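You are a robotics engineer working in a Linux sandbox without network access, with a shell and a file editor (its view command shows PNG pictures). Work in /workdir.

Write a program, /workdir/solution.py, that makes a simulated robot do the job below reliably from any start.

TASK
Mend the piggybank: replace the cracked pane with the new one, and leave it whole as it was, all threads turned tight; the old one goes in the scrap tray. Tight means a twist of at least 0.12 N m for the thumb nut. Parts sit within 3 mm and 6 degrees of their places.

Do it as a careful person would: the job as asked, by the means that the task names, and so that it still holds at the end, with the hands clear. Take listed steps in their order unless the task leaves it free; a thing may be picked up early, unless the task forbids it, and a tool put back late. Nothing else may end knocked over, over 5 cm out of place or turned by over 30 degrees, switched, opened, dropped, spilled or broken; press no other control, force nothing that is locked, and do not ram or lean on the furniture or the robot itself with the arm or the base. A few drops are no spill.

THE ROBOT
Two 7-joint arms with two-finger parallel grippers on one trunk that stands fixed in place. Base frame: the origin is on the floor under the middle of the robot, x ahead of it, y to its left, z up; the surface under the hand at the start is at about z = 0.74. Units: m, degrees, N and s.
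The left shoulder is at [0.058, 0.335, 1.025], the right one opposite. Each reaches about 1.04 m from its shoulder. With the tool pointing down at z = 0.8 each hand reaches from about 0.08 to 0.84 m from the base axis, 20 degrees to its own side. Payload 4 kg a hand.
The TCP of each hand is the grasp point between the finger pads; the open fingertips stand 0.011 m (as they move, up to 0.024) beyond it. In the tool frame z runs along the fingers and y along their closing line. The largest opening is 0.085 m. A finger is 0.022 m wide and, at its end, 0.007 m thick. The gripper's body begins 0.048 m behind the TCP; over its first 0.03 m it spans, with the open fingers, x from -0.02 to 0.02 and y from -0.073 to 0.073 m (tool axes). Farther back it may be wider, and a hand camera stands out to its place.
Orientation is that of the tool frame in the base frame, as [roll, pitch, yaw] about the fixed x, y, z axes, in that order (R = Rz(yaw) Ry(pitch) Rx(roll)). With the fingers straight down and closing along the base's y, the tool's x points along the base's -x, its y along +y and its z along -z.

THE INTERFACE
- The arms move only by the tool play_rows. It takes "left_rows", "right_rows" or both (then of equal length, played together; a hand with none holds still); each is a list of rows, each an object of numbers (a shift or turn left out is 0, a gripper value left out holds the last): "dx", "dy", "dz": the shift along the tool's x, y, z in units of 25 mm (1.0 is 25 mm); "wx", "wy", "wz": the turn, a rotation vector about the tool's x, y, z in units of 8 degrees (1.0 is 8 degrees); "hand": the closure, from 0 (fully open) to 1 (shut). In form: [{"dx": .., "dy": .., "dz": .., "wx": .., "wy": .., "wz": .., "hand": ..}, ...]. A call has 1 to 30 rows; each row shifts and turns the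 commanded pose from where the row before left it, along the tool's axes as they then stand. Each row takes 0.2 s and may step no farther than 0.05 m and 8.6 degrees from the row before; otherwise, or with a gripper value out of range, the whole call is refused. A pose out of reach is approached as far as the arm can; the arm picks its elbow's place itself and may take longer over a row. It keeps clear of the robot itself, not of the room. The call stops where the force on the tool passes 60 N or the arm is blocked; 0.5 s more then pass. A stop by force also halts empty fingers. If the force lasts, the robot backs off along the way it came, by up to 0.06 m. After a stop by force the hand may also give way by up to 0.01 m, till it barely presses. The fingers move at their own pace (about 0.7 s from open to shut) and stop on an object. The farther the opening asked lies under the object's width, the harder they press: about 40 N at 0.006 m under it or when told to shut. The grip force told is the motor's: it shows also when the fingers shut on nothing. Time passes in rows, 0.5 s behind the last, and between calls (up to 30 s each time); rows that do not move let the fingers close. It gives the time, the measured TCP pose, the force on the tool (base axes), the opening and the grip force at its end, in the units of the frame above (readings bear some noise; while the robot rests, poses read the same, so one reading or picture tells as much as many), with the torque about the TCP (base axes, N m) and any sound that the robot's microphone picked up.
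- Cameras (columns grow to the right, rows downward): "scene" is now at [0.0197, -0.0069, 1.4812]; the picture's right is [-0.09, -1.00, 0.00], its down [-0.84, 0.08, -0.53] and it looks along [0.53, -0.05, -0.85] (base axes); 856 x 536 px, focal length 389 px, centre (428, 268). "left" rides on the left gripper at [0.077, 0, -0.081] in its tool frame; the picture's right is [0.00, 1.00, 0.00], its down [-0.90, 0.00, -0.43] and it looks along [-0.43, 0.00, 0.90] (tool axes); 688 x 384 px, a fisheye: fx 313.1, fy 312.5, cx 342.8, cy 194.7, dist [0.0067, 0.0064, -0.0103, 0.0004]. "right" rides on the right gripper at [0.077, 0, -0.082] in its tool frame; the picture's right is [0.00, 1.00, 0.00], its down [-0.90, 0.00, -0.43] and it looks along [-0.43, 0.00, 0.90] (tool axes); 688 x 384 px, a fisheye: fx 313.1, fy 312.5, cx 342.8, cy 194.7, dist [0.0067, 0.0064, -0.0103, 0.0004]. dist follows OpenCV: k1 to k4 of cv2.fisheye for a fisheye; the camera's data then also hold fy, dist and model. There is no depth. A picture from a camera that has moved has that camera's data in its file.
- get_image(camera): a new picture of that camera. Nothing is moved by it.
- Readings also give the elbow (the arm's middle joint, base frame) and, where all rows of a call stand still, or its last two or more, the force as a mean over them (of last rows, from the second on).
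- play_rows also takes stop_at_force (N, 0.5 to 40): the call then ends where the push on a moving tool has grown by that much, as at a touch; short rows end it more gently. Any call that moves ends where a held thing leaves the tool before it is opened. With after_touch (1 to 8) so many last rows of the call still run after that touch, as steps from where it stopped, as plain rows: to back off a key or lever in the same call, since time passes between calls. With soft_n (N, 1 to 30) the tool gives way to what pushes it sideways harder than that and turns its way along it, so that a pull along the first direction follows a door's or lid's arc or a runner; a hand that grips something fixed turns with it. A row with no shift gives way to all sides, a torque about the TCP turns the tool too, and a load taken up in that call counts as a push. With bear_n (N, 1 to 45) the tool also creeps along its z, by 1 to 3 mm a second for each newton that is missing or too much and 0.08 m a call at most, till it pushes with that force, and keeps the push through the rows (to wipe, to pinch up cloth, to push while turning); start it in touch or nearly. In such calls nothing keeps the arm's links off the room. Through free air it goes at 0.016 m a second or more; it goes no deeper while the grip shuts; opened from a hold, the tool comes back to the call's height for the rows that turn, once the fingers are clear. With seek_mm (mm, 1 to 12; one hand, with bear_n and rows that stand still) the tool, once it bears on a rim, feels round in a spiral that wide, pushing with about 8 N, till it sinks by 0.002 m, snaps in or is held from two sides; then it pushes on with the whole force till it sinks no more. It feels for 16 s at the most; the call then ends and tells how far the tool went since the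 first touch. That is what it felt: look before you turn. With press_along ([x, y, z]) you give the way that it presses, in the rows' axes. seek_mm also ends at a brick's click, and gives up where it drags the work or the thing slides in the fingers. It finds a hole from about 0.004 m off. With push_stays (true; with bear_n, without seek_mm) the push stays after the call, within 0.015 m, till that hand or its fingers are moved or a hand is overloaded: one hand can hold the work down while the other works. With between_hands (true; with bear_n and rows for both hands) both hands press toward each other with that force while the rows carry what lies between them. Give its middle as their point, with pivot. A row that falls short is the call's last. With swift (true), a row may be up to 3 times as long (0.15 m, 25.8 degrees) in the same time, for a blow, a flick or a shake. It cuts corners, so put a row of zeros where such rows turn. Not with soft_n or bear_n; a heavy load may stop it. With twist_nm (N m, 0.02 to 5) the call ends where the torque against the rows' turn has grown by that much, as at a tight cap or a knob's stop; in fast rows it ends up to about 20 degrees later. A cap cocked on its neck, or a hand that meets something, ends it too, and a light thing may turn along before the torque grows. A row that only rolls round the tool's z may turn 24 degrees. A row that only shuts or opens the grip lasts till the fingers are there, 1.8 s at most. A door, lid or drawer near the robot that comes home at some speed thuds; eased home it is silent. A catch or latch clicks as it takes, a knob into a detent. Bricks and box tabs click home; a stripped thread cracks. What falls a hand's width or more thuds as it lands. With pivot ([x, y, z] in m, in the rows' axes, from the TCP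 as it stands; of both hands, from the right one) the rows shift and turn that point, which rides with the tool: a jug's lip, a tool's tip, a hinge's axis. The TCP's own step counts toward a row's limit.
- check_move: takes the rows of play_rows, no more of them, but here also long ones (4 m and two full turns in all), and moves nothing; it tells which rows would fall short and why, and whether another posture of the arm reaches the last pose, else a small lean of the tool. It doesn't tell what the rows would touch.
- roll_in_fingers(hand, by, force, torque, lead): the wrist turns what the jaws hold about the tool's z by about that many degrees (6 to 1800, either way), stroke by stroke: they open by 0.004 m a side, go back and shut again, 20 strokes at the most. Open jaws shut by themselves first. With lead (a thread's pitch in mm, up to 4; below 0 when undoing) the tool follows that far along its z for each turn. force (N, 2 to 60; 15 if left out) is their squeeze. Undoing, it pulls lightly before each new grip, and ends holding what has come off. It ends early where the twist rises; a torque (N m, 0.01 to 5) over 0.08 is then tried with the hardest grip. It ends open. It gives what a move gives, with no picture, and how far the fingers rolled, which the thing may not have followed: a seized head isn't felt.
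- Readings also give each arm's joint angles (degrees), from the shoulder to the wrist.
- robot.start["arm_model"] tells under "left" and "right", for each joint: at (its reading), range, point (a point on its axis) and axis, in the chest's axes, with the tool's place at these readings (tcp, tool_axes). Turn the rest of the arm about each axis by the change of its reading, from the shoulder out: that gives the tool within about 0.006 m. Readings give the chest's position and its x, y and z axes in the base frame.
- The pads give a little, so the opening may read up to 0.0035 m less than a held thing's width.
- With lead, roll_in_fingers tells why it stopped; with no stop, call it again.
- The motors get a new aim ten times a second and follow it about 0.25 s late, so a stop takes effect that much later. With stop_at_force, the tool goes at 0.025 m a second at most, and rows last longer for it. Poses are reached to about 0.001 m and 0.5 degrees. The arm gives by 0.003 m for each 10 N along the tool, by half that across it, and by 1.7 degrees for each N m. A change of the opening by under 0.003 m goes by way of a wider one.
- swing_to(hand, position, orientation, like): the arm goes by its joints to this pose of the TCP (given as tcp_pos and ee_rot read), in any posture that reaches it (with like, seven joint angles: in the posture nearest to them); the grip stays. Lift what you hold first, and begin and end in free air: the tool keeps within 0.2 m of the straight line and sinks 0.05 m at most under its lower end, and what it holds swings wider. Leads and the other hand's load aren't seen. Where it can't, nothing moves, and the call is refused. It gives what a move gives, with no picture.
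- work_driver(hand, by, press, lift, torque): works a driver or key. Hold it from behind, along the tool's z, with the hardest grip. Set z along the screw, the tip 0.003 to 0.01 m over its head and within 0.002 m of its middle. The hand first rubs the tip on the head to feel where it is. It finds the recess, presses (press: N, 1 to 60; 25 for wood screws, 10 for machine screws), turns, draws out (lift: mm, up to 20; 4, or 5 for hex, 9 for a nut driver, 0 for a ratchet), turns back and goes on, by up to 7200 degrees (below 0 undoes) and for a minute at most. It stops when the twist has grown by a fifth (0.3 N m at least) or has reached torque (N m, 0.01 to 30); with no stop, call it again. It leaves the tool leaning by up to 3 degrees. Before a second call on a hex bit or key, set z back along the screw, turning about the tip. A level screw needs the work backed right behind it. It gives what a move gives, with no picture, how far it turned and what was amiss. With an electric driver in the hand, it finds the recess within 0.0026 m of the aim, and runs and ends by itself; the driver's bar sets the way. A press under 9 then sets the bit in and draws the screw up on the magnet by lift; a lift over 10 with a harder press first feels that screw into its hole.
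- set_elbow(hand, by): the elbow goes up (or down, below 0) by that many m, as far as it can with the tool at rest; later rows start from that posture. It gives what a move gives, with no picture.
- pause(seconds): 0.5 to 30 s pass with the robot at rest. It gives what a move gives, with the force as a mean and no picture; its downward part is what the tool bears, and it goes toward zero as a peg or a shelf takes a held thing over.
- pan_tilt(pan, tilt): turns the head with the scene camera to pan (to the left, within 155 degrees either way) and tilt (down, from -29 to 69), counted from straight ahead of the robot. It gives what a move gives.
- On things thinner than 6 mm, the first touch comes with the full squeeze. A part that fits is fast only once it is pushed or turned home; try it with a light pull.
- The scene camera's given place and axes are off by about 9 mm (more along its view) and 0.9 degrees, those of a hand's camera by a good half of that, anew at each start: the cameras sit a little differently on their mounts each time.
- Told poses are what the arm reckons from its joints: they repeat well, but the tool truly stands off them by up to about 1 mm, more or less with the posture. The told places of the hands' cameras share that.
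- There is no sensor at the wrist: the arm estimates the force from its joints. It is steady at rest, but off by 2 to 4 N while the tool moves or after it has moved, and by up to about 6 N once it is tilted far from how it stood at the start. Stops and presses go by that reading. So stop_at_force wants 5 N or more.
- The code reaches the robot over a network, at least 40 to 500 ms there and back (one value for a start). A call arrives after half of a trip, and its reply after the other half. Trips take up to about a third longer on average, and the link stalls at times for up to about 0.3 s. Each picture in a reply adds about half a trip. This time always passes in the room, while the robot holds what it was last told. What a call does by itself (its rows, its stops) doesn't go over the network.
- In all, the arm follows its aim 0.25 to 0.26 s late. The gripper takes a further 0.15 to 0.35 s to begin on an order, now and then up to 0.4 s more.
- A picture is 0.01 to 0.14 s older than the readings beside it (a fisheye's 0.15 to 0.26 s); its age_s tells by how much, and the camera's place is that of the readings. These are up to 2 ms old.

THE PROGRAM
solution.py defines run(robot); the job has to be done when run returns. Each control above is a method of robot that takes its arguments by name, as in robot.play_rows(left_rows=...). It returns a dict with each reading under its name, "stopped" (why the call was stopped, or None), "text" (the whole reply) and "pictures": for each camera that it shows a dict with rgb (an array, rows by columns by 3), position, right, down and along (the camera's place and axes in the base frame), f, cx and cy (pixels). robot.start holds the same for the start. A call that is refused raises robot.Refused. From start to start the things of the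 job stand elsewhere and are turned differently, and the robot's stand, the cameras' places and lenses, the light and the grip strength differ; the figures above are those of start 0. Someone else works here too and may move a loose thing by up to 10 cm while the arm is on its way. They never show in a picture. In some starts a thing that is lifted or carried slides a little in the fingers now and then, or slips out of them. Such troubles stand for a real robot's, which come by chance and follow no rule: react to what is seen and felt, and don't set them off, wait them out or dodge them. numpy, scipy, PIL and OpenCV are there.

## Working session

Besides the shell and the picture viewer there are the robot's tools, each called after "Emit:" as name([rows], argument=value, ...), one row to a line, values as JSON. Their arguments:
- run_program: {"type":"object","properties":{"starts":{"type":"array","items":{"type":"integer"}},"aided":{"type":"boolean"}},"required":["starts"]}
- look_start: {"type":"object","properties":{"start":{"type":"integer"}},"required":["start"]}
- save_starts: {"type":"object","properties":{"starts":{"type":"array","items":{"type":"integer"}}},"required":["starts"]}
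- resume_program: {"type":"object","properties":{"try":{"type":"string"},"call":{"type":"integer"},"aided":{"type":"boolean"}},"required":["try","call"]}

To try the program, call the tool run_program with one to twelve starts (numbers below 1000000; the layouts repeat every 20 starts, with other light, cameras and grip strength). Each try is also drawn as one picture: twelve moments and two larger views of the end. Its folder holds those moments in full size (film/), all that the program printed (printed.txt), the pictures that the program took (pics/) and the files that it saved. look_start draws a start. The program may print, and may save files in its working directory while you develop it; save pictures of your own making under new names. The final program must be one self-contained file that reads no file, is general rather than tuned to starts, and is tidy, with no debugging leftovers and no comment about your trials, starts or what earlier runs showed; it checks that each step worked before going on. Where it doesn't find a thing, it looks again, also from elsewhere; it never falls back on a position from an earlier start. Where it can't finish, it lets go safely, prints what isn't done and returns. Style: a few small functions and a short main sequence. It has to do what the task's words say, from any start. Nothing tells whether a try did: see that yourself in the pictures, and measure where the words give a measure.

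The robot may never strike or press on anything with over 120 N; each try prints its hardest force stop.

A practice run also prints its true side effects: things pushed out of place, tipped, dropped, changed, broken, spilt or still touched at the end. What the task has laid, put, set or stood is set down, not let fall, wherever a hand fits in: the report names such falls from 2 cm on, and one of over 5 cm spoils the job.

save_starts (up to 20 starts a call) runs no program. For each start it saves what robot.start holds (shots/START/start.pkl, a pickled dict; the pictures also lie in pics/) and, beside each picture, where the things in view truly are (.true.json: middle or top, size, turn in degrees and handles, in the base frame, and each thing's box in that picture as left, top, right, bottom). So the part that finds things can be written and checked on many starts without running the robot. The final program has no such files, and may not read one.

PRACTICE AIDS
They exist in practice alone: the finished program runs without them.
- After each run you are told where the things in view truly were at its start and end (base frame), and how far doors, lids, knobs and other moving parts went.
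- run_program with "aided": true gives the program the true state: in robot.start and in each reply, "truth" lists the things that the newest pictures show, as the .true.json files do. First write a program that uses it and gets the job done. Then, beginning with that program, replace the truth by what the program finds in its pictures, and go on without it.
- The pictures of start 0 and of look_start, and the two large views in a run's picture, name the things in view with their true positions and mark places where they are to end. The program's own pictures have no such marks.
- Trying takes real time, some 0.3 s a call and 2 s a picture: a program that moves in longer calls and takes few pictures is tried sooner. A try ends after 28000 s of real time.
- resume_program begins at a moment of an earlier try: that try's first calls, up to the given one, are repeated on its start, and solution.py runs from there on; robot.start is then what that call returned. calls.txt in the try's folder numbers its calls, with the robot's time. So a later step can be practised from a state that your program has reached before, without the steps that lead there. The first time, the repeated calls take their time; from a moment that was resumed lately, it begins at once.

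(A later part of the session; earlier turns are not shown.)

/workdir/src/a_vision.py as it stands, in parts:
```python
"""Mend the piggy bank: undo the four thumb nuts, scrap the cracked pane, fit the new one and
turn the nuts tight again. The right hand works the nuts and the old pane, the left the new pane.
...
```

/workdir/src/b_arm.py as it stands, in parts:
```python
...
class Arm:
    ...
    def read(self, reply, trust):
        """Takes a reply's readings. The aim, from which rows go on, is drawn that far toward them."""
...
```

```bash
cd /workdir; cat > dev/sh.py <<'EOF'
import sys,re
# sh.py run from to : compact log; truth only for things that changed
run,a,b=sys.argv[1],int(sys.argv[2]),int(sys.argv[3]); n=0; seen=set(); last=[]
for l in open(f'runs/{run}/log.txt'):
    l=l.rstrip()
    m=re.match(r'#(\d+)',l)
    if m: n=int(m.group(1))
    if l.startswith('       T'):
        q=re.match(r'\s+T (.*?) \[(.*?)\] yaw (\S+) tilt (\S+) (.*)',l); c=[float(x) for x in q.group(2).split(',')]; y=float(q.group(3))
        hit=[o for o in last if o[0]==q.group(1) and max(abs(u-v) for u,v in zip(o[1],c))<0.0035 and abs(o[1][2]-c[2])<0.0005 and abs(o[2]-y)<3 and o[3]==q.group(4)]
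        if hit or q.group(1)=='piggy bank': continue
        last=[o for o in last if not(o[0]==q.group(1) and (o[0]!='thumb nut' or max(abs(u-v) for u,v in zip(o[1],c))<0.02))]+[(q.group(1),c,y,q.group(4))]
    if a<=n<=b and not (('strokes' in l and l.startswith('#') and 'STOP' not in l) and 'all' not in sys.argv):
        l=re.sub(r'STOP stopped in row (\d+) \(\w+ hand\): (.{0,50}).*',r'STOP row \1 \2',l); l=re.sub(r' j7 \S+','',l) if 'j7' not in sys.argv else l
        print(l.replace(', ',' ')[:230])
EOF
python3 dev/sh.py 009_start0 110 215
```

```text
#110 undo.move   t=393.8 l [0.5133 0.0369 0.8495] [-179.7 -0.2 165.1] F [-0.4 -1.0 -1.0] Tz -0.03 gap 0.0355 0.2
#111 undo.look PIC 021 left
    > find [0.5128 0.0365 0.7890] NUT 0.0080 => [0.5140 0.0353 0.7890] score 0.81
#112 undo.move   t=394.9 l [0.5137 0.0348 0.8493] [-179.8 -0.2 165.1] F [-0.1 -0.9 -1.0] Tz -0.08 gap 0.0355 0.0
#113 undo.move   t=396.3 l [0.5137 0.0352 0.8166] [179.7 0.0 164.8] F [0.1 -1.5 -0.5] Tz -0.04 gap 0.0355 0.1
#125 undo.roll roll_in_fingers {'force': 40 'by': -1800 'lead': -0.8} t=490.8 l [0.5109 0.0348 0.8273] [179.7 -0.2 114.9] F [0.1 -0.7 -2.2] Tz -0.02 gap 0.0184 39.5 STOP it has come off its thread and is still held
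       | fingers rolled: -310.0
       | strokes: 2
       | stopped: it has come off its thread and is still held
#126 undo.lift.move   t=491.9 l [0.5108 0.0351 0.8499] [-180.0 0.2 115.0] F [-0.2 -0.5 -3.0] Tz 0.06 gap 0.0184 39.5
#127 park.move   t=498.6 l [0.4432 0.0071 0.8494] [-180.0 0.1 -106.0] F [0.4 -0.8 -0.6] Tz -0.03 gap 0.0184 39.8
#128 park.move   t=501.3 l [0.4211 -0.0015 0.8494] [180.0 0.0 -179.8] F [-0.5 -1.9 -1.0] Tz 0.02 gap 0.0184 40.0
#129 park.look PIC 022 left
       T thumb nut [0.42 -0.001 0.829] yaw 113.0 tilt 0 [0.822 0.837]
    > knobs => ()
    > free_spot [0.3911 -0.0015] => [0.3911 0.0385]
#130 park.move   t=502.7 l [0.3912 0.0384 0.8495] [180.0 -0.1 -179.8] F [1.0 -1.6 -1.9] Tz 0.07 gap 0.0184 40.4
#131 park.move   t=504.1 l [0.3905 0.0381 0.7791] [-179.9 -0.1 -179.8] F [1.2 -1.0 -1.5] Tz 0.01 gap 0.0184 40.7
#132 park.touch  {'stop_at_force': 6} t=506.6 l [0.3911 0.0382 0.7678] [-179.9 -0.1 -179.8] F [0.5 -0.8 -0.5] Tz 0.17 gap 0.0184 40.1 STOP row 9 the force on the tool changed by as much as was as
#133 park.grip   t=507.9 l [0.3911 0.0382 0.7678] [-179.9 -0.1 -179.8] F [0.43 -0.55 -1.26] Tz 0.04 gap 0.0355 0.0
#134 park.lift.move   t=509.3 l [0.3911 0.0379 0.8102] [179.7 0.1 -179.8] F [0.2 -0.9 -1.7] Tz 0.02 gap 0.0355 0.1
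#135 park.look PIC 023 left
       T thumb nut [0.39 0.039 0.747] yaw 113.0 tilt 0 [0.74 0.755]
    > find [0.3911 0.0385 0.7400] NUT 0.0100 => [0.3906 0.0377 0.7400] score 0.91
#136 lift.move   t=510.7 l [0.3908 0.0387 0.851] [179.7 0.1 -179.7] F [0.4 -0.5 -0.3] Tz 0.07 gap 0.0355 0.0
#137 rest.move   t=511.9 l [0.3921 0.0497 0.9061] [-179.9 0.1 -179.7] F [0.1 -1.3 -0.5] Tz -0.04 gap 0.0355 0.0
#138 rest.move   t=514.8 l [0.421 0.4196 1.0494] [-179.9 0.0 179.8] F [0.4 -0.9 -0.4] Tz 0.09 gap 0.0355 0.1
#139 scrap.spot pan_tilt {'pan': 0 'tilt': 58} t=515.9 r [0.4186 -0.4196 1.0505] [-179.8 0.2 -180.0] F [0.0 -1.0 -2.2] Tz 0.06 gap 0.0355 0.1
#140 scrap.spot PIC 024 scene
    > tray => [0.4320 -0.2700]
#141 scrap.move   t=520.4 r [0.5488 0.0009 0.8692] [-179.7 0.2 -180.0] F [-1.0 -2.4 -1.8] Tz 0.01 gap 0.0355 0.0
#142 scrap.look PIC 025 right
    > find [0.5872 0.0385 0.7850] STUD 0.0060 => None score 0.33
    > find [0.5108 0.0390 0.7850] STUD 0.0060 => [0.5114 0.0371 0.7850] score 0.76
    > find [0.5103 -0.0374 0.7850] STUD 0.0060 => [0.5120 -0.0398 0.7850] score 0.71
    > find [0.5867 -0.0379 0.7850] STUD 0.0060 => [0.5875 -0.0323 0.7850] score 0.50
    > fit_ring {1: [0.5114 0.0371 0.7850] 2: [0.5120 -0.0398 0.7850] 3: [0.5875 -0.0323 0.7850]} 2 => Ring(0.5499 -0.0011 45.41)
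    > find [0.5499 -0.0011 0.7850] KNOB 0.0060 => [0.5501 -0.0008 0.7850] score 0.68
#143 scrap.move   t=521.5 r [0.5498 -0.0012 0.85] [-179.8 0.2 -180.0] F [-0.2 -2.1 -3.2] Tz 0.09 gap 0.0355 0.0
#144 scrap.move   t=522.9 r [0.5495 -0.0008 0.8175] [179.8 0.1 179.9] F [-1.8 -1.0 -1.7] Tz 0.01 gap 0.0355 0.1
#145 scrap.grip   t=524.3 r [0.5495 -0.0009 0.8177] [179.8 0.1 179.9] F [-2.07 -1.88 -1.06] Tz -0.05 gap 0.0208 39.2
#146 scrap.lift.move   t=526.3 r [0.55 -0.0011 0.834] [179.8 0.1 179.9] F [-0.6 -1.8 -2.4] Tz 0.12 gap 0.0208 39.1
#147 scrap.lift.move   t=527.3 r [0.55 -0.0013 0.8499] [-179.9 -0.3 179.9] F [-1.9 -2.0 -2.1] Tz 0.04 gap 0.0208 39.7
#148 scrap.look PIC 026 right
       T cracked pane [0.551 -0.002 0.829] yaw -89.0 tilt 0 [0.816 0.842]
#149 scrap.move   t=529.5 r [0.4319 -0.0898 0.8496] [-179.9 0.1 179.9] F [-0.8 -1.3 -2.9] Tz -0.03 gap 0.0208 39.9
#150 scrap.look PIC 027 right
       T cracked pane [0.433 -0.09 0.829] yaw -89.0 tilt 0 [0.816 0.841]
    > tray => [0.4080 -0.2580]
#151 scrap.move   t=531.7 r [0.4077 -0.2587 0.8494] [-179.9 0.1 179.9] F [-2.4 -0.6 -3.0] Tz -0.07 gap 0.0208 39.7
#152 scrap.look PIC 028 right
       T cracked pane [0.408 -0.259 0.829] yaw -89.0 tilt 0 [0.816 0.841]
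#153 scrap.move   t=533.0 r [0.4078 -0.2572 0.8087] [-179.9 0.1 179.9] F [-0.4 -0.8 -3.4] Tz 0.16 gap 0.0208 40.2
#154 scrap.touch  {'stop_at_force': 6} t=537.5 r [0.4082 -0.258 0.7769] [-180.0 0.1 180.0] F [-1.4 -1.5 -0.8] Tz -0.03 gap 0.0208 40.4 STOP row 19 the force on the tool changed by as much as was as
#155 scrap.grip   t=538.6 r [0.4082 -0.258 0.7769] [-180.0 0.1 180.0] F [-0.58 -0.92 -0.9] Tz 0.04 gap 0.0365 0.0
#156 scrap.lift.move   t=540.6 r [0.4078 -0.2575 0.8803] [-180.0 -0.2 180.0] F [-1.5 -1.5 -2.1] Tz 0.05 gap 0.0365 0.1
#157 scrap.look PIC 029 right
       T cracked pane [0.409 -0.258 0.756] yaw -89.0 tilt 0 [0.744 0.768]
    > tray => None
    > find [0.4080 -0.2580 0.7440] KNOB 0.0200 => [0.4071 -0.2573 0.7440] score 0.69
#158 scrap.rest.move   t=541.9 r [0.4089 -0.2627 0.905] [179.9 -0.1 180.0] F [0.7 -1.6 -2.2] Tz -0.04 gap 0.0365 0.0
#159 scrap.rest.move   t=543.9 r [0.4198 -0.4203 1.0498] [179.9 -0.1 180.0] F [-1.2 -1.3 -1.7] Tz 0.03 gap 0.0365 0.0
#160 fit_pane.spot pan_tilt {'pan': 0 'tilt': 58} t=545.0 r [0.4199 -0.4202 1.0499] [179.9 -0.1 180.0] F [-1.5 -1.1 -1.4] Tz 0.01 gap 0.0365 0.1
#161 fit_pane.spot PIC 030 scene
    > knobs => ([0.5953 0.2396])
#162 fit_pane.move   t=548.0 l [0.5949 0.2383 0.9192] [-179.8 0.0 179.8] F [0.5 -0.9 -0.7] Tz 0.08 gap 0.0851 0.1
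#163 fit_pane.look PIC 031 left
    > knobs => ([0.5773 0.2557])
#164 fit_pane.move   t=549.8 l [0.5777 0.2548 0.8197] [179.8 0.1 179.8] F [0.3 -1.0 -1.2] Tz 0.07 gap 0.0851 0.0
#165 fit_pane.look PIC 032 left
    > knobs => ([0.5790 0.2554])
#166 fit_pane.move   t=550.9 l [0.5785 0.2548 0.82] [179.8 0.1 179.8] F [0.1 -0.4 -1.6] Tz 0.08 gap 0.0851 0.0
#167 fit_pane.look PIC 033 left
    > find [0.5790 0.2554 0.7400] KNOB 0.0200 => [0.5770 0.2552 0.7400] score 0.89
    > search_ring [0.5770 0.2552 0.7400] HOLE 0.0030 => Ring(0.5776 0.2552 71.00)
    > find [0.5952 0.3063 0.7400] HOLE 0.0030 => [0.5954 0.3068 0.7400] score 0.85
    > find [0.5266 0.2728 0.7400] HOLE 0.0030 => [0.5259 0.2727 0.7400] score 0.57
    > find [0.5601 0.2042 0.7400] HOLE 0.0030 => [0.5598 0.2035 0.7400] score 0.89
    > find [0.6287 0.2377 0.7400] HOLE 0.0030 => [0.6289 0.2374 0.7400] score 0.80
    > fit_ring {0: [0.5954 0.3068 0.7400] 1: [0.5259 0.2727 0.7400] 2: [0.5598 0.2035 0.7400] 3: [0.6289 0.2374 0.7400]} => Ring(0.5775 0.2551 71.03)
#168 fit_pane.move   t=552.8 l [0.5775 0.2547 0.8099] [-179.9 0.0 -154.2] F [-0.7 -0.2 -1.3] Tz -0.04 gap 0.0365 0.1
#169 fit_pane.look PIC 034 left
#170 fit_pane.move   t=554.5 l [0.5776 0.2555 0.7732] [-179.9 -0.1 -154.2] F [0.3 -1.4 -0.8] Tz 0.1 gap 0.0365 0.1
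#171 fit_pane.grip   t=555.9 l [0.5776 0.2555 0.7735] [-179.9 -0.1 -154.3] F [0.23 -1.2 -0.52] Tz 0.07 gap 0.0208 39.4
#172 fit_pane.look PIC 035 left
#173 fit_pane.lift.move   t=557.7 l [0.5777 0.2553 0.8503] [-179.9 0.0 -154.2] F [0.2 -0.7 -2.0] Tz -0.05 gap 0.0208 39.8
#174 fit_pane.move   t=559.3 l [0.5776 0.2553 0.8497] [-179.9 0.0 -179.9] F [0.1 -1.4 -0.9] Tz -0.02 gap 0.0208 39.7
#175 fit_pane.look PIC 036 left
       T new pane [0.576 0.256 0.828] yaw 90.0 tilt 0 [0.816 0.84]
    > find [0.6156 0.2936 0.8167] HOLE 0.0050 => None score 0.27
    > find [0.5393 0.2933 0.8167] HOLE 0.0050 => [0.5388 0.2929 0.8167] score 0.80
    > find [0.5396 0.2170 0.8167] HOLE 0.0050 => [0.5393 0.2158 0.8167] score 0.84
    > find [0.6159 0.2173 0.8167] HOLE 0.0050 => None score 0.36
    > fit_ring {1: [0.5388 0.2929 0.8167] 2: [0.5393 0.2158 0.8167]} 2 => Ring(0.5772 0.2546 45.42)
#176 fit_pane.move   t=562.0 l [0.5504 -0.0013 0.8499] [-180.0 0.0 179.8] F [0.1 -1.5 -1.6] Tz 0.09 gap 0.0208 40.0
#177 fit_pane.look PIC 037 left
       T new pane [0.549 -0.001 0.829] yaw 90.0 tilt 0 [0.816 0.841]
    > find [0.5892 0.0368 0.7850] STUD 0.0060 => [0.5888 0.0372 0.7850] score 0.51
    > find [0.5128 0.0365 0.7850] STUD 0.0060 => [0.5125 0.0356 0.7850] score 0.66
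    > find [0.5131 -0.0398 0.7850] STUD 0.0060 => [0.5135 -0.0413 0.7850] score 0.73
    > find [0.5894 -0.0395 0.7850] STUD 0.0060 => None score 0.33
    > fit_ring {0: [0.5888 0.0372 0.7850] 1: [0.5125 0.0356 0.7850] 2: [0.5135 -0.0413 0.7850]} 2 => Ring(0.5512 -0.0020 46.11)
#178 fit_pane.move   t=563.5 l [0.5516 -0.0014 0.8333] [180.0 0.1 -179.3] F [0.6 -1.1 -1.2] Tz 0.19 gap 0.0208 39.5
#179 fit_pane.look PIC 038 left
       T new pane [0.55 0.0 0.812] yaw 91.0 tilt 0 [0.8 0.824]
#180 fit_pane.touch  {'stop_at_force': 6} t=566.6 l [0.5517 -0.0011 0.8184] [180.0 0.1 -179.4] F [-0.1 -0.5 -0.5] Tz 0.15 gap 0.0208 39.9 STOP row 11 the force on the tool changed by as much as was as
#181 fit_pane.look PIC 039 left
       T new pane [0.55 -0.001 0.797] yaw 91.0 tilt 0 [0.785 0.809]
#182 fit_pane.grip   t=567.9 l [0.5517 -0.0012 0.8184] [180.0 0.1 -179.3] F [0.15 -0.31 -0.67] Tz 0.13 gap 0.0365 0.1
#183 fit_pane.lift.move   t=569.3 l [0.5514 -0.0013 0.8698] [180.0 0.1 -179.3] F [1.3 -1.1 -1.0] Tz 0.04 gap 0.0365 0.1
#184 fit_pane.look PIC 040 left
    > find [0.5512 -0.0020 0.7850] KNOB 0.0100 => [0.5509 -0.0018 0.7850] score 0.91
    > find [0.5887 0.0370 0.7850] STUD 0.0060 => None score 0.30
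    > find [0.5123 0.0355 0.7850] STUD 0.0060 => [0.5120 0.0351 0.7850] score 0.75
    > find [0.5138 -0.0409 0.7850] STUD 0.0060 => [0.5134 -0.0415 0.7850] score 0.88
    > find [0.5902 -0.0394 0.7850] STUD 0.0060 => None score 0.38
#185 fit_pane.rest.move   t=570.7 l [0.548 0.0116 0.9052] [-180.0 -0.2 -179.3] F [-0.3 -0.8 -1.3] Tz 0.07 gap 0.0365 0.0
#186 fit_pane.rest.move   t=573.9 l [0.4187 0.4199 1.0521] [180.0 0.1 -179.8] F [-0.2 -1.5 -0.6] Tz -0.03 gap 0.0365 0.0
#187 refit.move   t=577.9 l [0.3888 0.0 0.8491] [179.9 -0.1 -179.9] F [1.4 -2.0 -0.6] Tz 0.14 gap 0.0365 0.1
#188 refit.lift.move   t=579.0 l [0.3883 0.0004 0.8093] [-180.0 -0.2 -179.9] F [0.3 -0.5 0.8] Tz 0.11 gap 0.0365 0.1
#189 refit.look PIC 041 left
    > find [0.3888 0.0005 0.7400] NUT 0.0200 => [0.3895 -0.0027 0.7400] score 0.92
#190 refit.move   t=580.2 l [0.3891 -0.0021 0.8001] [-180.0 -0.1 -179.9] F [0.8 -0.8 0.2] Tz 0.08 gap 0.0365 0.0
#191 refit.move   t=581.6 l [0.3897 -0.003 0.7678] [-180.0 -0.2 -179.9] F [0.1 -1.4 -0.7] Tz 0.19 gap 0.0365 0.0
#192 refit.grip   t=582.8 l [0.3897 -0.003 0.7678] [-180.0 -0.2 -179.9] F [0.12 -1.63 -0.65] Tz 0.09 gap 0.0184 39.6
#193 refit.lift.move   t=584.6 l [0.3899 -0.0025 0.8501] [-180.0 -0.1 -179.8] F [0.4 -1.9 -1.0] Tz -0.01 gap 0.0184 40.0
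#194 refit.move   t=589.8 l [0.59 0.0363 0.8504] [-179.9 -0.2 -15.3] F [0.0 -1.3 -1.5] Tz -0.04 gap 0.0184 39.6
#195 refit.look PIC 042 left
       T thumb nut [0.591 0.036 0.83] yaw 52.0 tilt 0 [0.823 0.838]
    > find [0.5900 0.0363 0.8229] NUT 0.0060 => [0.5918 0.0350 0.8229] score 0.80
    > find [0.5892 0.0368 0.7850] STUD 0.0080 => [0.5892 0.0367 0.7850] score 0.82
#196 refit.move   t=591.4 l [0.5871 0.0383 0.8292] [-179.9 -0.2 -15.3] F [0.0 -1.5 -1.2] Tz -0.01 gap 0.0184 40.4
#197 refit.look PIC 043 left
       T thumb nut [0.589 0.038 0.809] yaw 52.0 tilt 0 [0.802 0.817]
#198 refit.touch  {'stop_at_force': 6} t=593.7 l [0.587 0.038 0.8212] [180.0 0.2 -15.3] F [-0.2 -2.5 0.0] Tz -0.03 gap 0.0184 39.7 STOP row 8 the force on the tool changed by as much as was as
#199 refit.look PIC 044 left
       T thumb nut [0.588 0.038 0.801] yaw 52.0 tilt 0 [0.794 0.809]
#201 refit.look PIC 045 left
       T thumb nut [0.587 0.037 0.801] yaw -128.0 tilt 0 [0.793 0.808]
#203 refit.look PIC 046 left
       T thumb nut [0.588 0.039 0.8] yaw 52.0 tilt 0 [0.793 0.808]
#206 refit.look PIC 047 left
#214 refit.look PIC 048 left
       T thumb nut [0.587 0.038 0.797] yaw -127.0 tilt 0 [0.789 0.804]
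#215 refit.roll roll_in_fingers {'force': 40 'by': 720 'lead': 0.8 'torque': 0.2} t=704.9 l [0.5875 0.0383 0.8167] [-179.9 0.2 -42.6] F [-0.88 -0.83 -0.96] Tz 0.06 gap 0.0288 0.0 STOP the twist at the wrist rose to the torque aske
       | fingers rolled: 201.0
       | strokes: 4
       | stopped: the twist at the wrist rose to the torque asked for
```

View /workdir/runs/009_start0/film.png

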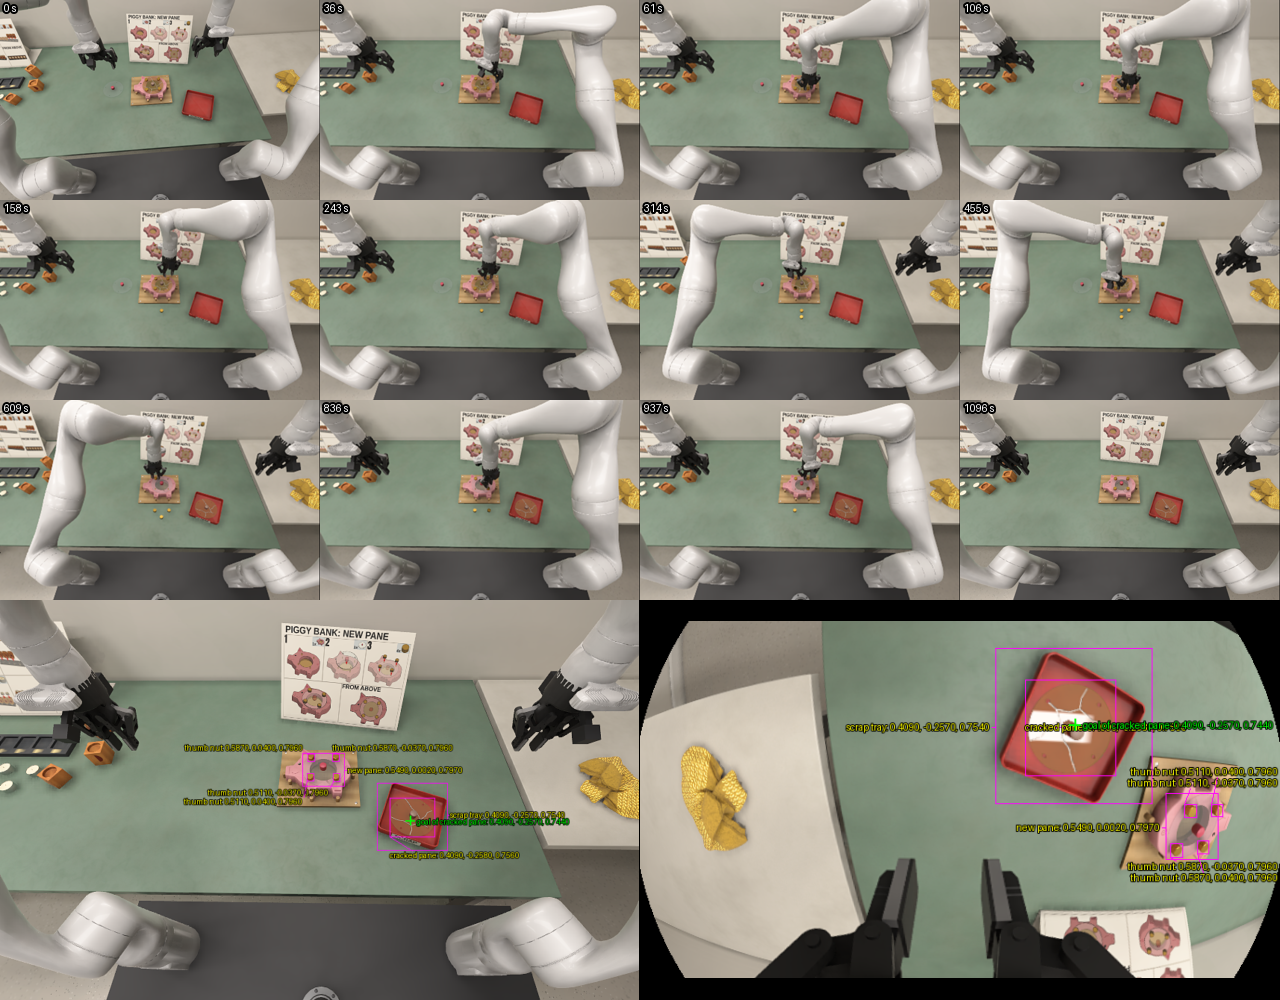

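```bash
cd /workdir && for s in 0 4 19 7; do echo "== $s"; python3 dev/sh.py 009_start$s 0 400 | grep -E "torque'|rolled: [0-9]|sound|heard|micro|STOP|Exc|!!" | grep -v "come off" | sed -E 's/\[-?1[78][0-9.]+ .*Tz/ Tz/; s/roll_in_fingers \{.*\}//' | cut -c1-200; done
```

```text
== 0
#50 park.touch  {'stop_at_force': 6} t=148.1 r [0.3888 -0.0 0.7673]  Tz 0.13 gap 0.0184 39.9 STOP row 9 the force on the tool changed by as much as was as
#76 park.touch  {'stop_at_force': 6} t=261.7 r [0.3488 0.0005 0.7703]  Tz -0.03 gap 0.0184 39.5 STOP row 8 the force on the tool changed by as much as was as
#105 park.touch  {'stop_at_force': 6} t=387.9 l [0.3908 -0.0423 0.767]  Tz 0.11 gap 0.0184 39.8 STOP row 9 the force on the tool changed by as much as was as
#132 park.touch  {'stop_at_force': 6} t=506.6 l [0.3911 0.0382 0.7678]  Tz 0.17 gap 0.0184 40.1 STOP row 9 the force on the tool changed by as much as was as
#154 scrap.touch  {'stop_at_force': 6} t=537.5 r [0.4082 -0.258 0.7769]  Tz -0.03 gap 0.0208 40.4 STOP row 19 the force on the tool changed by as much as was as
#180 fit_pane.touch  {'stop_at_force': 6} t=566.6 l [0.5517 -0.0011 0.8184]  Tz 0.15 gap 0.0208 39.9 STOP row 11 the force on the tool changed by as much as was as
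#198 refit.touch  {'stop_at_force': 6} t=593.7 l [0.587 0.038 0.8212]  Tz -0.03 gap 0.0184 39.7 STOP row 8 the force on the tool changed by as much as was as
#215 refit.roll  t=704.9 l [0.5875 0.0383 0.8167]  Tz 0.06 gap 0.0288 0.0 STOP the twist at the wrist rose to the torque aske
       | fingers rolled: 201.0
#232 refit.touch  {'stop_at_force': 6} t=729.0 r [0.5106 -0.0387 0.8211]  Tz 0.05 gap 0.0184 39.7 STOP row 8 the force on the tool changed by as much as was as
#252 refit.roll  t=835.0 r [0.5096 -0.0385 0.8133]  Tz 0.01 gap 0.0288 0.1 STOP the twist at the wrist rose to the torque aske
       | fingers rolled: 203.0
#267 refit.touch  {'stop_at_force': 6} t=854.2 r [0.5871 -0.0376 0.8215]  Tz -0.1 gap 0.0184 39.7 STOP row 8 the force on the tool changed by as much as was as
#284 refit.roll  t=956.6 r [0.5868 -0.0373 0.8166]  Tz 0.2 gap 0.0288 0.2 STOP the twist at the wrist rose to the torque asked
       | fingers rolled: 211.0
#301 refit.touch  {'stop_at_force': 6} t=984.2 l [0.5103 0.0396 0.8209]  Tz 0.07 gap 0.0184 38.9 STOP row 7 the force on the tool changed by as much as was as
#321 refit.roll  t=1090.6 l [0.5103 0.0387 0.8141]  Tz 0.09 gap 0.0288 0.1 STOP the twist at the wrist rose to the torque ask
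       | fingers rolled: 199.0
== 4
#54 park.touch  {'stop_at_force': 6} t=182.2 l [0.4396 0.1016 0.768]  Tz 0.02 gap 0.0184 39.3 STOP row 9 the force on the tool changed by as much as was as
#81 park.touch  {'stop_at_force': 6} t=305.9 l [0.4017 0.1016 0.7678]  Tz 0.09 gap 0.0184 38.7 STOP row 9 the force on the tool changed by as much as was as
#108 park.touch  {'stop_at_force': 6} t=429.9 l [0.4239 0.0654 0.7667]  Tz -0.08 gap 0.0184 38.8 STOP row 9 the force on the tool changed by as much as was as
#135 park.touch  {'stop_at_force': 6} t=552.4 l [0.4235 0.1397 0.7677]  Tz 0.01 gap 0.0184 38.0 STOP row 9 the force on the tool changed by as much as was as
#157 scrap.touch  {'stop_at_force': 6} t=586.1 r [0.6182 -0.1701 0.7769]  Tz 0.09 gap 0.0208 39.4 STOP row 19 the force on the tool changed by as much as was as
#183 fit_pane.touch  {'stop_at_force': 6} t=623.5 l [0.5983 0.1011 0.8176]  Tz 0.0 gap 0.0208 39.3 STOP row 11 the force on the tool changed by as much as was as
#201 refit.touch  {'stop_at_force': 6} t=652.7 l [0.6375 0.1397 0.8219]  Tz -0.09 gap 0.0184 39.1 STOP row 6 the force on the tool changed by as much as was as
#218 refit.roll  t=766.2 l [0.6374 0.1397 0.8171]  Tz -0.03 gap 0.0288 0.1 STOP the twist at the wrist rose to the torque asked
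       | fingers rolled: 203.0
#233 refit.touch  {'stop_at_force': 6} t=790.4 l [0.5618 0.063 0.821]  Tz 0.05 gap 0.0184 38.7 STOP row 7 the force on the tool changed by as much as was as
#253 refit.roll  t=898.4 l [0.5617 0.0635 0.8154]  Tz -0.06 gap 0.0288 0.1 STOP the twist at the wrist rose to the torque asked 
       | fingers rolled: 186.0
#268 refit.touch  {'stop_at_force': 6} t=920.2 l [0.6369 0.0638 0.8214]  Tz 0.02 gap 0.0184 38.6 STOP row 7 the force on the tool changed by as much as was as
#285 refit.roll  t=1034.1 l [0.6371 0.0633 0.8164]  Tz -0.02 gap 0.0288 0.0 STOP the twist at the wrist rose to the torque asked
       | fingers rolled: 202.0
#300 refit.touch  {'stop_at_force': 6} t=1058.3 l [0.5617 0.1392 0.821]  Tz 0.01 gap 0.0184 38.8 STOP row 7 the force on the tool changed by as much as was as
#320 refit.roll  t=1175.0 l [0.5617 0.1401 0.8149]  Tz -0.1 gap 0.0288 0.0 STOP the twist at the wrist rose to the torque aske
       | fingers rolled: 201.0
== 19
#50 park.touch  {'stop_at_force': 6} t=147.8 r [0.3886 -0.0483 0.7676]  Tz 0.06 gap 0.0184 39.7 STOP row 9 the force on the tool changed by as much as was as
#76 park.touch  {'stop_at_force': 6} t=262.8 r [0.3491 -0.0488 0.7673]  Tz 0.03 gap 0.0184 39.6 STOP row 9 the force on the tool changed by as much as was as
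#102 park.touch  {'stop_at_force': 6} t=376.6 r [0.3894 -0.0893 0.7681]  Tz 0.02 gap 0.0184 39.6 STOP row 9 the force on the tool changed by as much as was as
#128 park.touch  {'stop_at_force': 6} t=489.6 r [0.3741 -0.011 0.7677]  Tz -0.07 gap 0.0184 40.1 STOP row 8 the force on the tool changed by as much as was as
#150 scrap.touch  {'stop_at_force': 6} t=519.7 r [0.4825 -0.3562 0.7765]  Tz 0.0 gap 0.0208 40.0 STOP row 19 the force on the tool changed by as much as was as
#176 fit_pane.touch  {'stop_at_force': 6} t=547.5 l [0.5503 -0.0506 0.8178]  Tz 0.19 gap 0.0208 39.8 STOP row 11 the force on the tool changed by as much as was as
#194 refit.touch  {'stop_at_force': 6} t=571.8 r [0.5878 -0.011 0.8219]  Tz -0.06 gap 0.0184 39.8 STOP row 7 the force on the tool changed by as much as was as
#211 refit.roll  t=673.9 r [0.5881 -0.0119 0.8163]  Tz 0.01 gap 0.0288 0.1 STOP the twist at the wrist rose to the torque asked
       | fingers rolled: 211.0
#226 refit.touch  {'stop_at_force': 6} t=692.5 r [0.5132 -0.0889 0.8214]  Tz -0.01 gap 0.0184 39.4 STOP row 6 the force on the tool changed by as much as was as
#246 refit.roll  t=797.5 r [0.5125 -0.0891 0.8141]  Tz 0.0 gap 0.0288 0.0 STOP the twist at the wrist rose to the torque asked fo
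       | fingers rolled: 211.0
#261 refit.touch  {'stop_at_force': 6} t=816.5 r [0.5886 -0.0883 0.8211]  Tz -0.03 gap 0.0184 40.2 STOP row 7 the force on the tool changed by as much as was as
#278 refit.roll  t=919.4 r [0.5884 -0.0892 0.8162]  Tz -0.07 gap 0.0288 0.0 STOP the twist at the wrist rose to the torque asked
       | fingers rolled: 211.0
#288 refit.lift.move   t=932.5 r [0.3728 -0.0113 0.8509]  Tz -0.09 gap 0.0 32.0 STOP row 6 the held thing left the tool; the commanded pose i
#294 refit.touch  {'stop_at_force': 6} t=938.9 r [0.5124 -0.0123 0.8209]  Tz -0.01 gap 0.0 32.1 STOP row 6 the force on the tool changed by as much as was as
#303 refit.strokes   t=960.4 r [0.5125 -0.0118 0.8209]  Tz -0.1 gap 0.0 31.9 STOP row 4 the held thing left the tool; the commanded pose i
#306 refit.strokes   t=969.5 r [0.5138 -0.0119 0.8212]  Tz -0.12 gap 0.0 32.1 STOP row 4 the held thing left the tool; the commanded pose i
#308 refit.roll  t=971.7 r [0.5136 -0.0116 0.8211]  Tz -0.07 gap 0.0 32.0 STOP the jaws are shut and hold nothing
       | fingers rolled: 0.0
== 7
#50 park.touch  {'stop_at_force': 6} t=149.4 r [0.44 -0.0505 0.7677]  Tz 0.2 gap 0.0184 38.9 STOP row 9 the force on the tool changed by as much as was as
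#76 park.touch  {'stop_at_force': 6} t=278.8 r [0.4044 -0.0668 0.7677]  Tz 0.22 gap 0.0184 38.8 STOP row 9 the force on the tool changed by as much as was as
#102 park.touch  {'stop_at_force': 6} t=409.9 r [0.4406 -0.0111 0.7683]  Tz 0.12 gap 0.0184 39.1 STOP row 8 the force on the tool changed by as much as was as
#128 park.touch  {'stop_at_force': 6} t=521.8 r [0.4424 -0.0932 0.7674]  Tz 0.17 gap 0.0184 38.9 STOP row 9 the force on the tool changed by as much as was as
#150 scrap.touch  {'stop_at_force': 6} t=551.8 r [0.4638 -0.3695 0.7765]  Tz 0.3 gap 0.0208 38.8 STOP row 19 the force on the tool changed by as much as was as
#176 fit_pane.touch  {'stop_at_force': 6} t=582.1 l [0.601 -0.0513 0.8179]  Tz -0.08 gap 0.0208 39.3 STOP row 11 the force on the tool changed by as much as was as
#190 refit.move   t=600.9 r [0.4416 -0.0528 0.8497]  Tz 0.06 gap 0.0 27.7 STOP row 1 the held thing left the tool; the commanded pose i
#195 refit.touch  {'stop_at_force': 6} t=606.9 r [0.6325 -0.0183 0.821]  Tz 0.3 gap 0.0 27.6 STOP row 8 the force on the tool changed by as much as was as
#212 refit.roll  t=744.7 r [0.6377 -0.0126 0.8167]  Tz 0.2 gap 0.0128 0.0
       | fingers rolled: 720.0
#214 refit.roll  t=805.1 r [0.6381 -0.0125 0.8168]  Tz 0.1 gap 0.0128 0.0
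       | fingers rolled: 720.0
#216 refit.roll  t=865.2 r [0.6377 -0.0115 0.8178]  Tz 0.23 gap 0.0128 0.0
       | fingers rolled: 720.0
#231 refit.touch  {'stop_at_force': 6} t=884.0 r [0.5611 -0.0871 0.8225]  Tz 0.23 gap 0.0184 39.4 STOP row 6 the force on the tool changed by as much as was as
#251 refit.roll  t=988.7 r [0.5606 -0.0873 0.8168]  Tz 0.18 gap 0.0288 0.1 STOP the twist at the wrist rose to the torque asked fo
       | fingers rolled: 212.0
#266 refit.touch  {'stop_at_force': 6} t=1007.5 r [0.6381 -0.0874 0.8211]  Tz 0.34 gap 0.0184 38.8 STOP row 7 the force on the tool changed by as much as was as
#283 refit.roll  t=1109.0 r [0.6379 -0.088 0.8165]  Tz 0.18 gap 0.0288 0.0 STOP the twist at the wrist rose to the torque asked
       | fingers rolled: 211.0
#298 refit.touch  {'stop_at_force': 6} t=1127.5 r [0.5628 -0.0118 0.8213]  Tz 0.06 gap 0.0184 38.4 STOP row 8 the force on the tool changed by as much as was as
#318 refit.roll  t=1233.5 r [0.562 -0.0123 0.8158]  Tz 0.33 gap 0.0288 0.1 STOP the twist at the wrist rose to the torque asked f
       | fingers rolled: 211.0
```

```bash
cd /workdir && python3 dev/sh.py 009_start19 283 292; python3 dev/sh.py 009_start7 184 193; grep -n "T thumb" runs/009_start7/log.txt | awk '{print $5,$6,$7,$9,$11}' | grep -E "^\[0\.38" | uniq | head -5; grep -c . runs/009_start7/log.txt; grep -E "^       \|" runs/009_*/log.txt | grep -vE "rolled|strokes|stopped" | head; python3 dev/sh.py 009_start0 215 217; python3 dev/sh.py 009_start0 232 254
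```

```text
#283 refit.lift.move   t=926.8 r [0.3722 -0.012 0.8103] [-179.9 0.0 -179.8] F [1.2 -1.4 1.2] Tz -0.04 gap 0.0356 0.0
#284 refit.look PIC 072 right
    > find [0.3733 -0.0110 0.7400] NUT 0.0200 => [0.3731 -0.0103 0.7400] score 0.92
#285 refit.move   t=927.9 r [0.3729 -0.0107 0.7994] [-179.9 0.0 -179.7] F [-0.4 -1.3 -0.7] Tz -0.12 gap 0.0356 0.1
#286 refit.move   t=929.3 r [0.373 -0.0102 0.7676] [-179.9 0.0 -179.8] F [0.0 -0.4 0.0] Tz -0.02 gap 0.0356 0.1
#287 refit.grip   t=930.5 r [0.3731 -0.0102 0.7678] [-179.9 0.0 -179.8] F [0.35 -0.78 0.34] Tz -0.03 gap 0.0184 40.0
#288 refit.lift.move   t=932.5 r [0.3728 -0.0113 0.8509] [-179.9 0.0 -179.8] F [1.8 -1.7 -2.5] Tz -0.09 gap 0.0 32.0 STOP row 6 the held thing left the tool; the commanded pose i
#289 refit.lift.move   t=933.5 r [0.3728 -0.0101 0.8499] [-179.9 0.0 -179.8] F [1.1 -2.4 -1.0] Tz -0.06 gap 0.0 32.4
#290 refit.move   t=935.2 r [0.5107 -0.0108 0.8503] [179.8 0.0 -165.1] F [-0.4 -1.0 0.6] Tz 0.0 gap 0.0 32.2
#291 refit.look PIC 073 right
       T thumb nut [0.367 0.02 0.747] yaw 96.0 tilt 180 [0.74 0.755]
    > find [0.5107 -0.0108 0.8228] NUT 0.0060 => None score 0.31
    > find [0.5109 -0.0111 0.7850] STUD 0.0080 => [0.5123 -0.0120 0.7850] score 0.85
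#292 refit.move   t=936.8 r [0.5123 -0.0124 0.8282] [179.9 0.1 -165.1] F [1.3 -0.4 -1.2] Tz 0.06 gap 0.0 31.8
#184 refit.lift.move   t=594.7 r [0.4397 -0.0519 0.8098] [-180.0 0.0 179.9] F [1.6 1.0 -0.6] Tz 0.27 gap 0.0365 0.0
#185 refit.look PIC 041 right
    > find [0.4403 -0.0510 0.7400] NUT 0.0200 => [0.4410 -0.0523 0.7400] score 0.92
#186 refit.move   t=595.8 r [0.4409 -0.0526 0.8003] [-180.0 0.0 179.9] F [2.1 1.0 1.3] Tz 0.19 gap 0.0365 0.1
#187 refit.move   t=597.2 r [0.4406 -0.0524 0.7675] [-180.0 0.0 179.9] F [1.2 1.3 0.6] Tz 0.33 gap 0.0365 0.2
#188 refit.grip   t=598.4 r [0.4406 -0.0524 0.7676] [-180.0 0.0 179.9] F [0.67 0.87 0.92] Tz 0.44 gap 0.0184 38.8
#189 refit.lift.move   t=600.1 r [0.4415 -0.0526 0.8498] [-180.0 0.0 179.9] F [1.8 1.2 0.3] Tz 0.08 gap 0.0 27.6
#190 refit.move   t=600.9 r [0.4416 -0.0528 0.8497] [-180.0 0.0 179.9] F [1.6 -0.6 2.7] Tz 0.06 gap 0.0 27.7 STOP row 1 the held thing left the tool; the commanded pose i
#191 refit.move   t=603.0 r [0.6384 -0.013 0.8488] [-180.0 -0.2 -165.2] F [1.6 0.7 1.2] Tz 0.08 gap 0.0 27.5
#192 refit.look PIC 042 right
       T thumb nut [0.382 -0.043 0.749] yaw -176.0 tilt 90 [0.736 0.762]
    > find [0.6384 -0.0130 0.8213] NUT 0.0060 => [0.6440 -0.0077 0.8213] score 0.31
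    > find [0.6386 -0.0130 0.7850] STUD 0.0080 => [0.6386 -0.0131 0.7850] score 0.87
#193 refit.move   t=604.5 r [0.6327 -0.0187 0.8287] [180.0 -0.1 -165.3] F [0.1 1.4 2.4] Tz 0.4 gap 0.0 27.3
[0.382, -0.043, 0.749] -176.0 90
1089
#215 refit.roll roll_in_fingers {'force': 40 'by': 720 'lead': 0.8 'torque': 0.2} t=704.9 l [0.5875 0.0383 0.8167] [-179.9 0.2 -42.6] F [-0.88 -0.83 -0.96] Tz 0.06 gap 0.0288 0.0 STOP the twist at the wrist rose to the torque aske
       | fingers rolled: 201.0
       | strokes: 4
       | stopped: the twist at the wrist rose to the torque asked for
#216 refit.look PIC 049 left
       T thumb nut [0.588 0.038 0.796] yaw 25.0 tilt 0 [0.789 0.804]
#217 refit.lift.move   t=706.2 l [0.5873 0.0381 0.8497] [-179.9 0.2 -42.5] F [0.3 -0.7 -0.6] Tz 0.06 gap 0.0288 0.0
#232 refit.touch  {'stop_at_force': 6} t=729.0 r [0.5106 -0.0387 0.8211] [179.9 -0.1 -164.9] F [-0.5 -1.3 -0.6] Tz 0.05 gap 0.0184 39.7 STOP row 8 the force on the tool changed by as much as was as
#233 refit.look PIC 054 right
       T thumb nut [0.511 -0.039 0.801] yaw -97.0 tilt 0 [0.794 0.809]
#234 refit  {'bear_n': 4} t=735.0 r [0.5112 -0.0382 0.8206] [-179.9 -0.2 15.1] F [-3.2 -2.5 3.9] Tz 0.0 gap 0.0184 39.7
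#235 refit.look PIC 055 right
       T thumb nut [0.511 -0.039 0.801] yaw 83.0 tilt 0 [0.793 0.808]
#236 refit.grip   t=736.8 r [0.5113 -0.0382 0.8206] [-179.9 -0.2 15.1] F [-1.83 -0.9 -1.1] Tz -0.05 gap 0.0275 0.1
#237 refit   t=740.4 r [0.5105 -0.0383 0.817] [180.0 -0.2 -164.8] F [-1.5 -1.8 -2.4] Tz 0.05 gap 0.0275 0.0
#238 refit.look PIC 056 right
#240 refit.look PIC 057 right
       T thumb nut [0.512 -0.039 0.8] yaw -97.0 tilt 0 [0.793 0.808]
#243 refit.look PIC 058 right
#251 refit.look PIC 059 right
       T thumb nut [0.511 -0.039 0.797] yaw 82.0 tilt 0 [0.789 0.804]
#252 refit.roll roll_in_fingers {'force': 40 'by': 720 'lead': 0.8 'torque': 0.2} t=835.0 r [0.5096 -0.0385 0.8133] [-180.0 -0.2 46.2] F [1.25 -0.98 -2.51] Tz 0.01 gap 0.0288 0.1 STOP the twist at the wrist rose to the torque aske
       | fingers rolled: 203.0
       | strokes: 3
       | stopped: the twist at the wrist rose to the torque asked for
#253 refit.look PIC 060 right
       T thumb nut [0.512 -0.038 0.796] yaw -117.0 tilt 0 [0.789 0.804]
#254 refit.lift.move   t=836.4 r [0.5096 -0.0385 0.8501] [-179.9 -0.1 46.2] F [-0.6 -1.3 -1.9] Tz -0.09 gap 0.0288 0.0
```

```bash
cd /workdir && python3 - <<'EOF'
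import re,glob,numpy as np
# held-nut truth relative to the TCP
for run in sorted(glob.glob('runs/009_*')):
    L=open(run+'/log.txt').read().split('\n'); out=[]
    for i,l in enumerate(L):
        m=re.match(r'#(\d+) (\S+) .*?t=\S+ [lr] \[(.*?)\] \[(.*?)\].* gap (\S+)',l)
        if m: tcp=np.array(eval(m.group(3))); gap=float(m.group(5)); who=m.group(2); n=m.group(1)
        q=re.match(r'\s+T (thumb nut|new pane|cracked pane) \[(.*?)\] yaw (\S+) tilt (\S+) \[(.*?),',l)
        if q and .016<gap<.024 and tcp[2]>.84:
            c=np.array(eval(q.group(2)))
            if np.hypot(*(c-tcp)[:2])<.012 and c[2]>.812: out.append(f"#{n} {who.split('.')[0]} {np.round((c-tcp)[:2]*1000,1)} foot {(float(q.group(5))-tcp[2])*1000:.1f} t{q.group(4)}")
    print(run); print('  '+'\n  '.join(out))
EOF
python3 dev/pics.py 3 0.8 009_start0:25,27,29,35,36,37,38,40,42,43,44,49
```

```text
runs/009_start0
  #46 park [ 0.2 -0.1] foot -27.7 t0
  #72 park [-0.4 -0.5] foot -30.2 t0
  #101 park [-0.6 -0.2] foot -26.3 t0
  #128 park [-1.1  0.5] foot -27.4 t0
  #147 scrap [ 1.  -0.7] foot -33.9 t0
  #149 scrap [ 1.1 -0.2] foot -33.6 t0
  #151 scrap [ 0.3 -0.3] foot -33.4 t0
  #174 fit_pane [-1.6  0.7] foot -33.7 t0
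  #176 fit_pane [-1.4  0.3] foot -33.9 t0
  #194 refit [ 1.  -0.3] foot -27.4 t0
  #228 refit [1.1 0.1] foot -27.1 t0
  #263 refit [1.2 0. ] foot -28.4 t0
  #297 refit [ 1.5 -0.1] foot -27.2 t0
runs/009_start19
  #46 park [-0.6  0.4] foot -27.5 t0
  #72 park [-0.5  0. ] foot -27.7 t0
  #98 park [ 0.  -0.2] foot -27.6 t0
  #124 park [-0.6 -0.3] foot -27.3 t0
  #143 scrap [0.5 0.2] foot -33.2 t0
  #145 scrap [-0.4  0.5] foot -32.9 t0
  #147 scrap [ 0.1 -0.3] foot -32.7 t0
  #170 fit_pane [-1.3  0.3] foot -32.8 t0
  #172 fit_pane [-1.8  0.4] foot -33.6 t0
  #190 refit [-0.1 -0.5] foot -28.2 t0
  #222 refit [-0.6 -0.5] foot -27.2 t0
  #257 refit [0.3 0. ] foot -27.2 t0
runs/009_start4
  #50 park [ 0.5 -0.2] foot -27.9 t0
  #77 park [-0.7 -0.4] foot -27.6 t0
  #104 park [ 0.7 -0.8] foot -27.1 t0
  #131 park [ 0.5 -0.6] foot -28.2 t0
  #150 scrap [-0.9  0.2] foot -33.8 t0
  #152 scrap [-0.6  0.1] foot -34.0 t0
  #154 scrap [-0.8  0.4] foot -33.1 t0
  #177 fit_pane [-0.1 -0.3] foot -32.7 t0
  #179 fit_pane [-0.3 -1. ] foot -33.0 t0
  #197 refit [-1.1  0.3] foot -28.2 t0
  #229 refit [-0.5 -0.9] foot -28.0 t1
  #264 refit [ 0.2 -0.1] foot -27.1 t0
  #296 refit [-0.3 -0.9] foot -27.0 t0
runs/009_start7
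  #46 park [0.4 0.9] foot -27.9 t0
  #72 park [0.9 0.1] foot -27.6 t0
  #98 park [-0.3  0.4] foot -28.0 t1
  #124 park [0.1 0.7] foot -27.1 t0
  #143 scrap [-1.6  0.9] foot -32.6 t0
  #145 scrap [-1.2  0.2] foot -33.3 t0
  #147 scrap [-1.   0.6] foot -32.7 t0
  #170 fit_pane [-1.   0.2] foot -33.9 t0
  #172 fit_pane [-1.1  0. ] foot -33.7 t0
  #227 refit [0.  0.5] foot -29.0 t1
  #262 refit [ 0.5 -0.1] foot -27.3 t1
  #294 refit [-0.3  0.2] foot -27.2 t0
```

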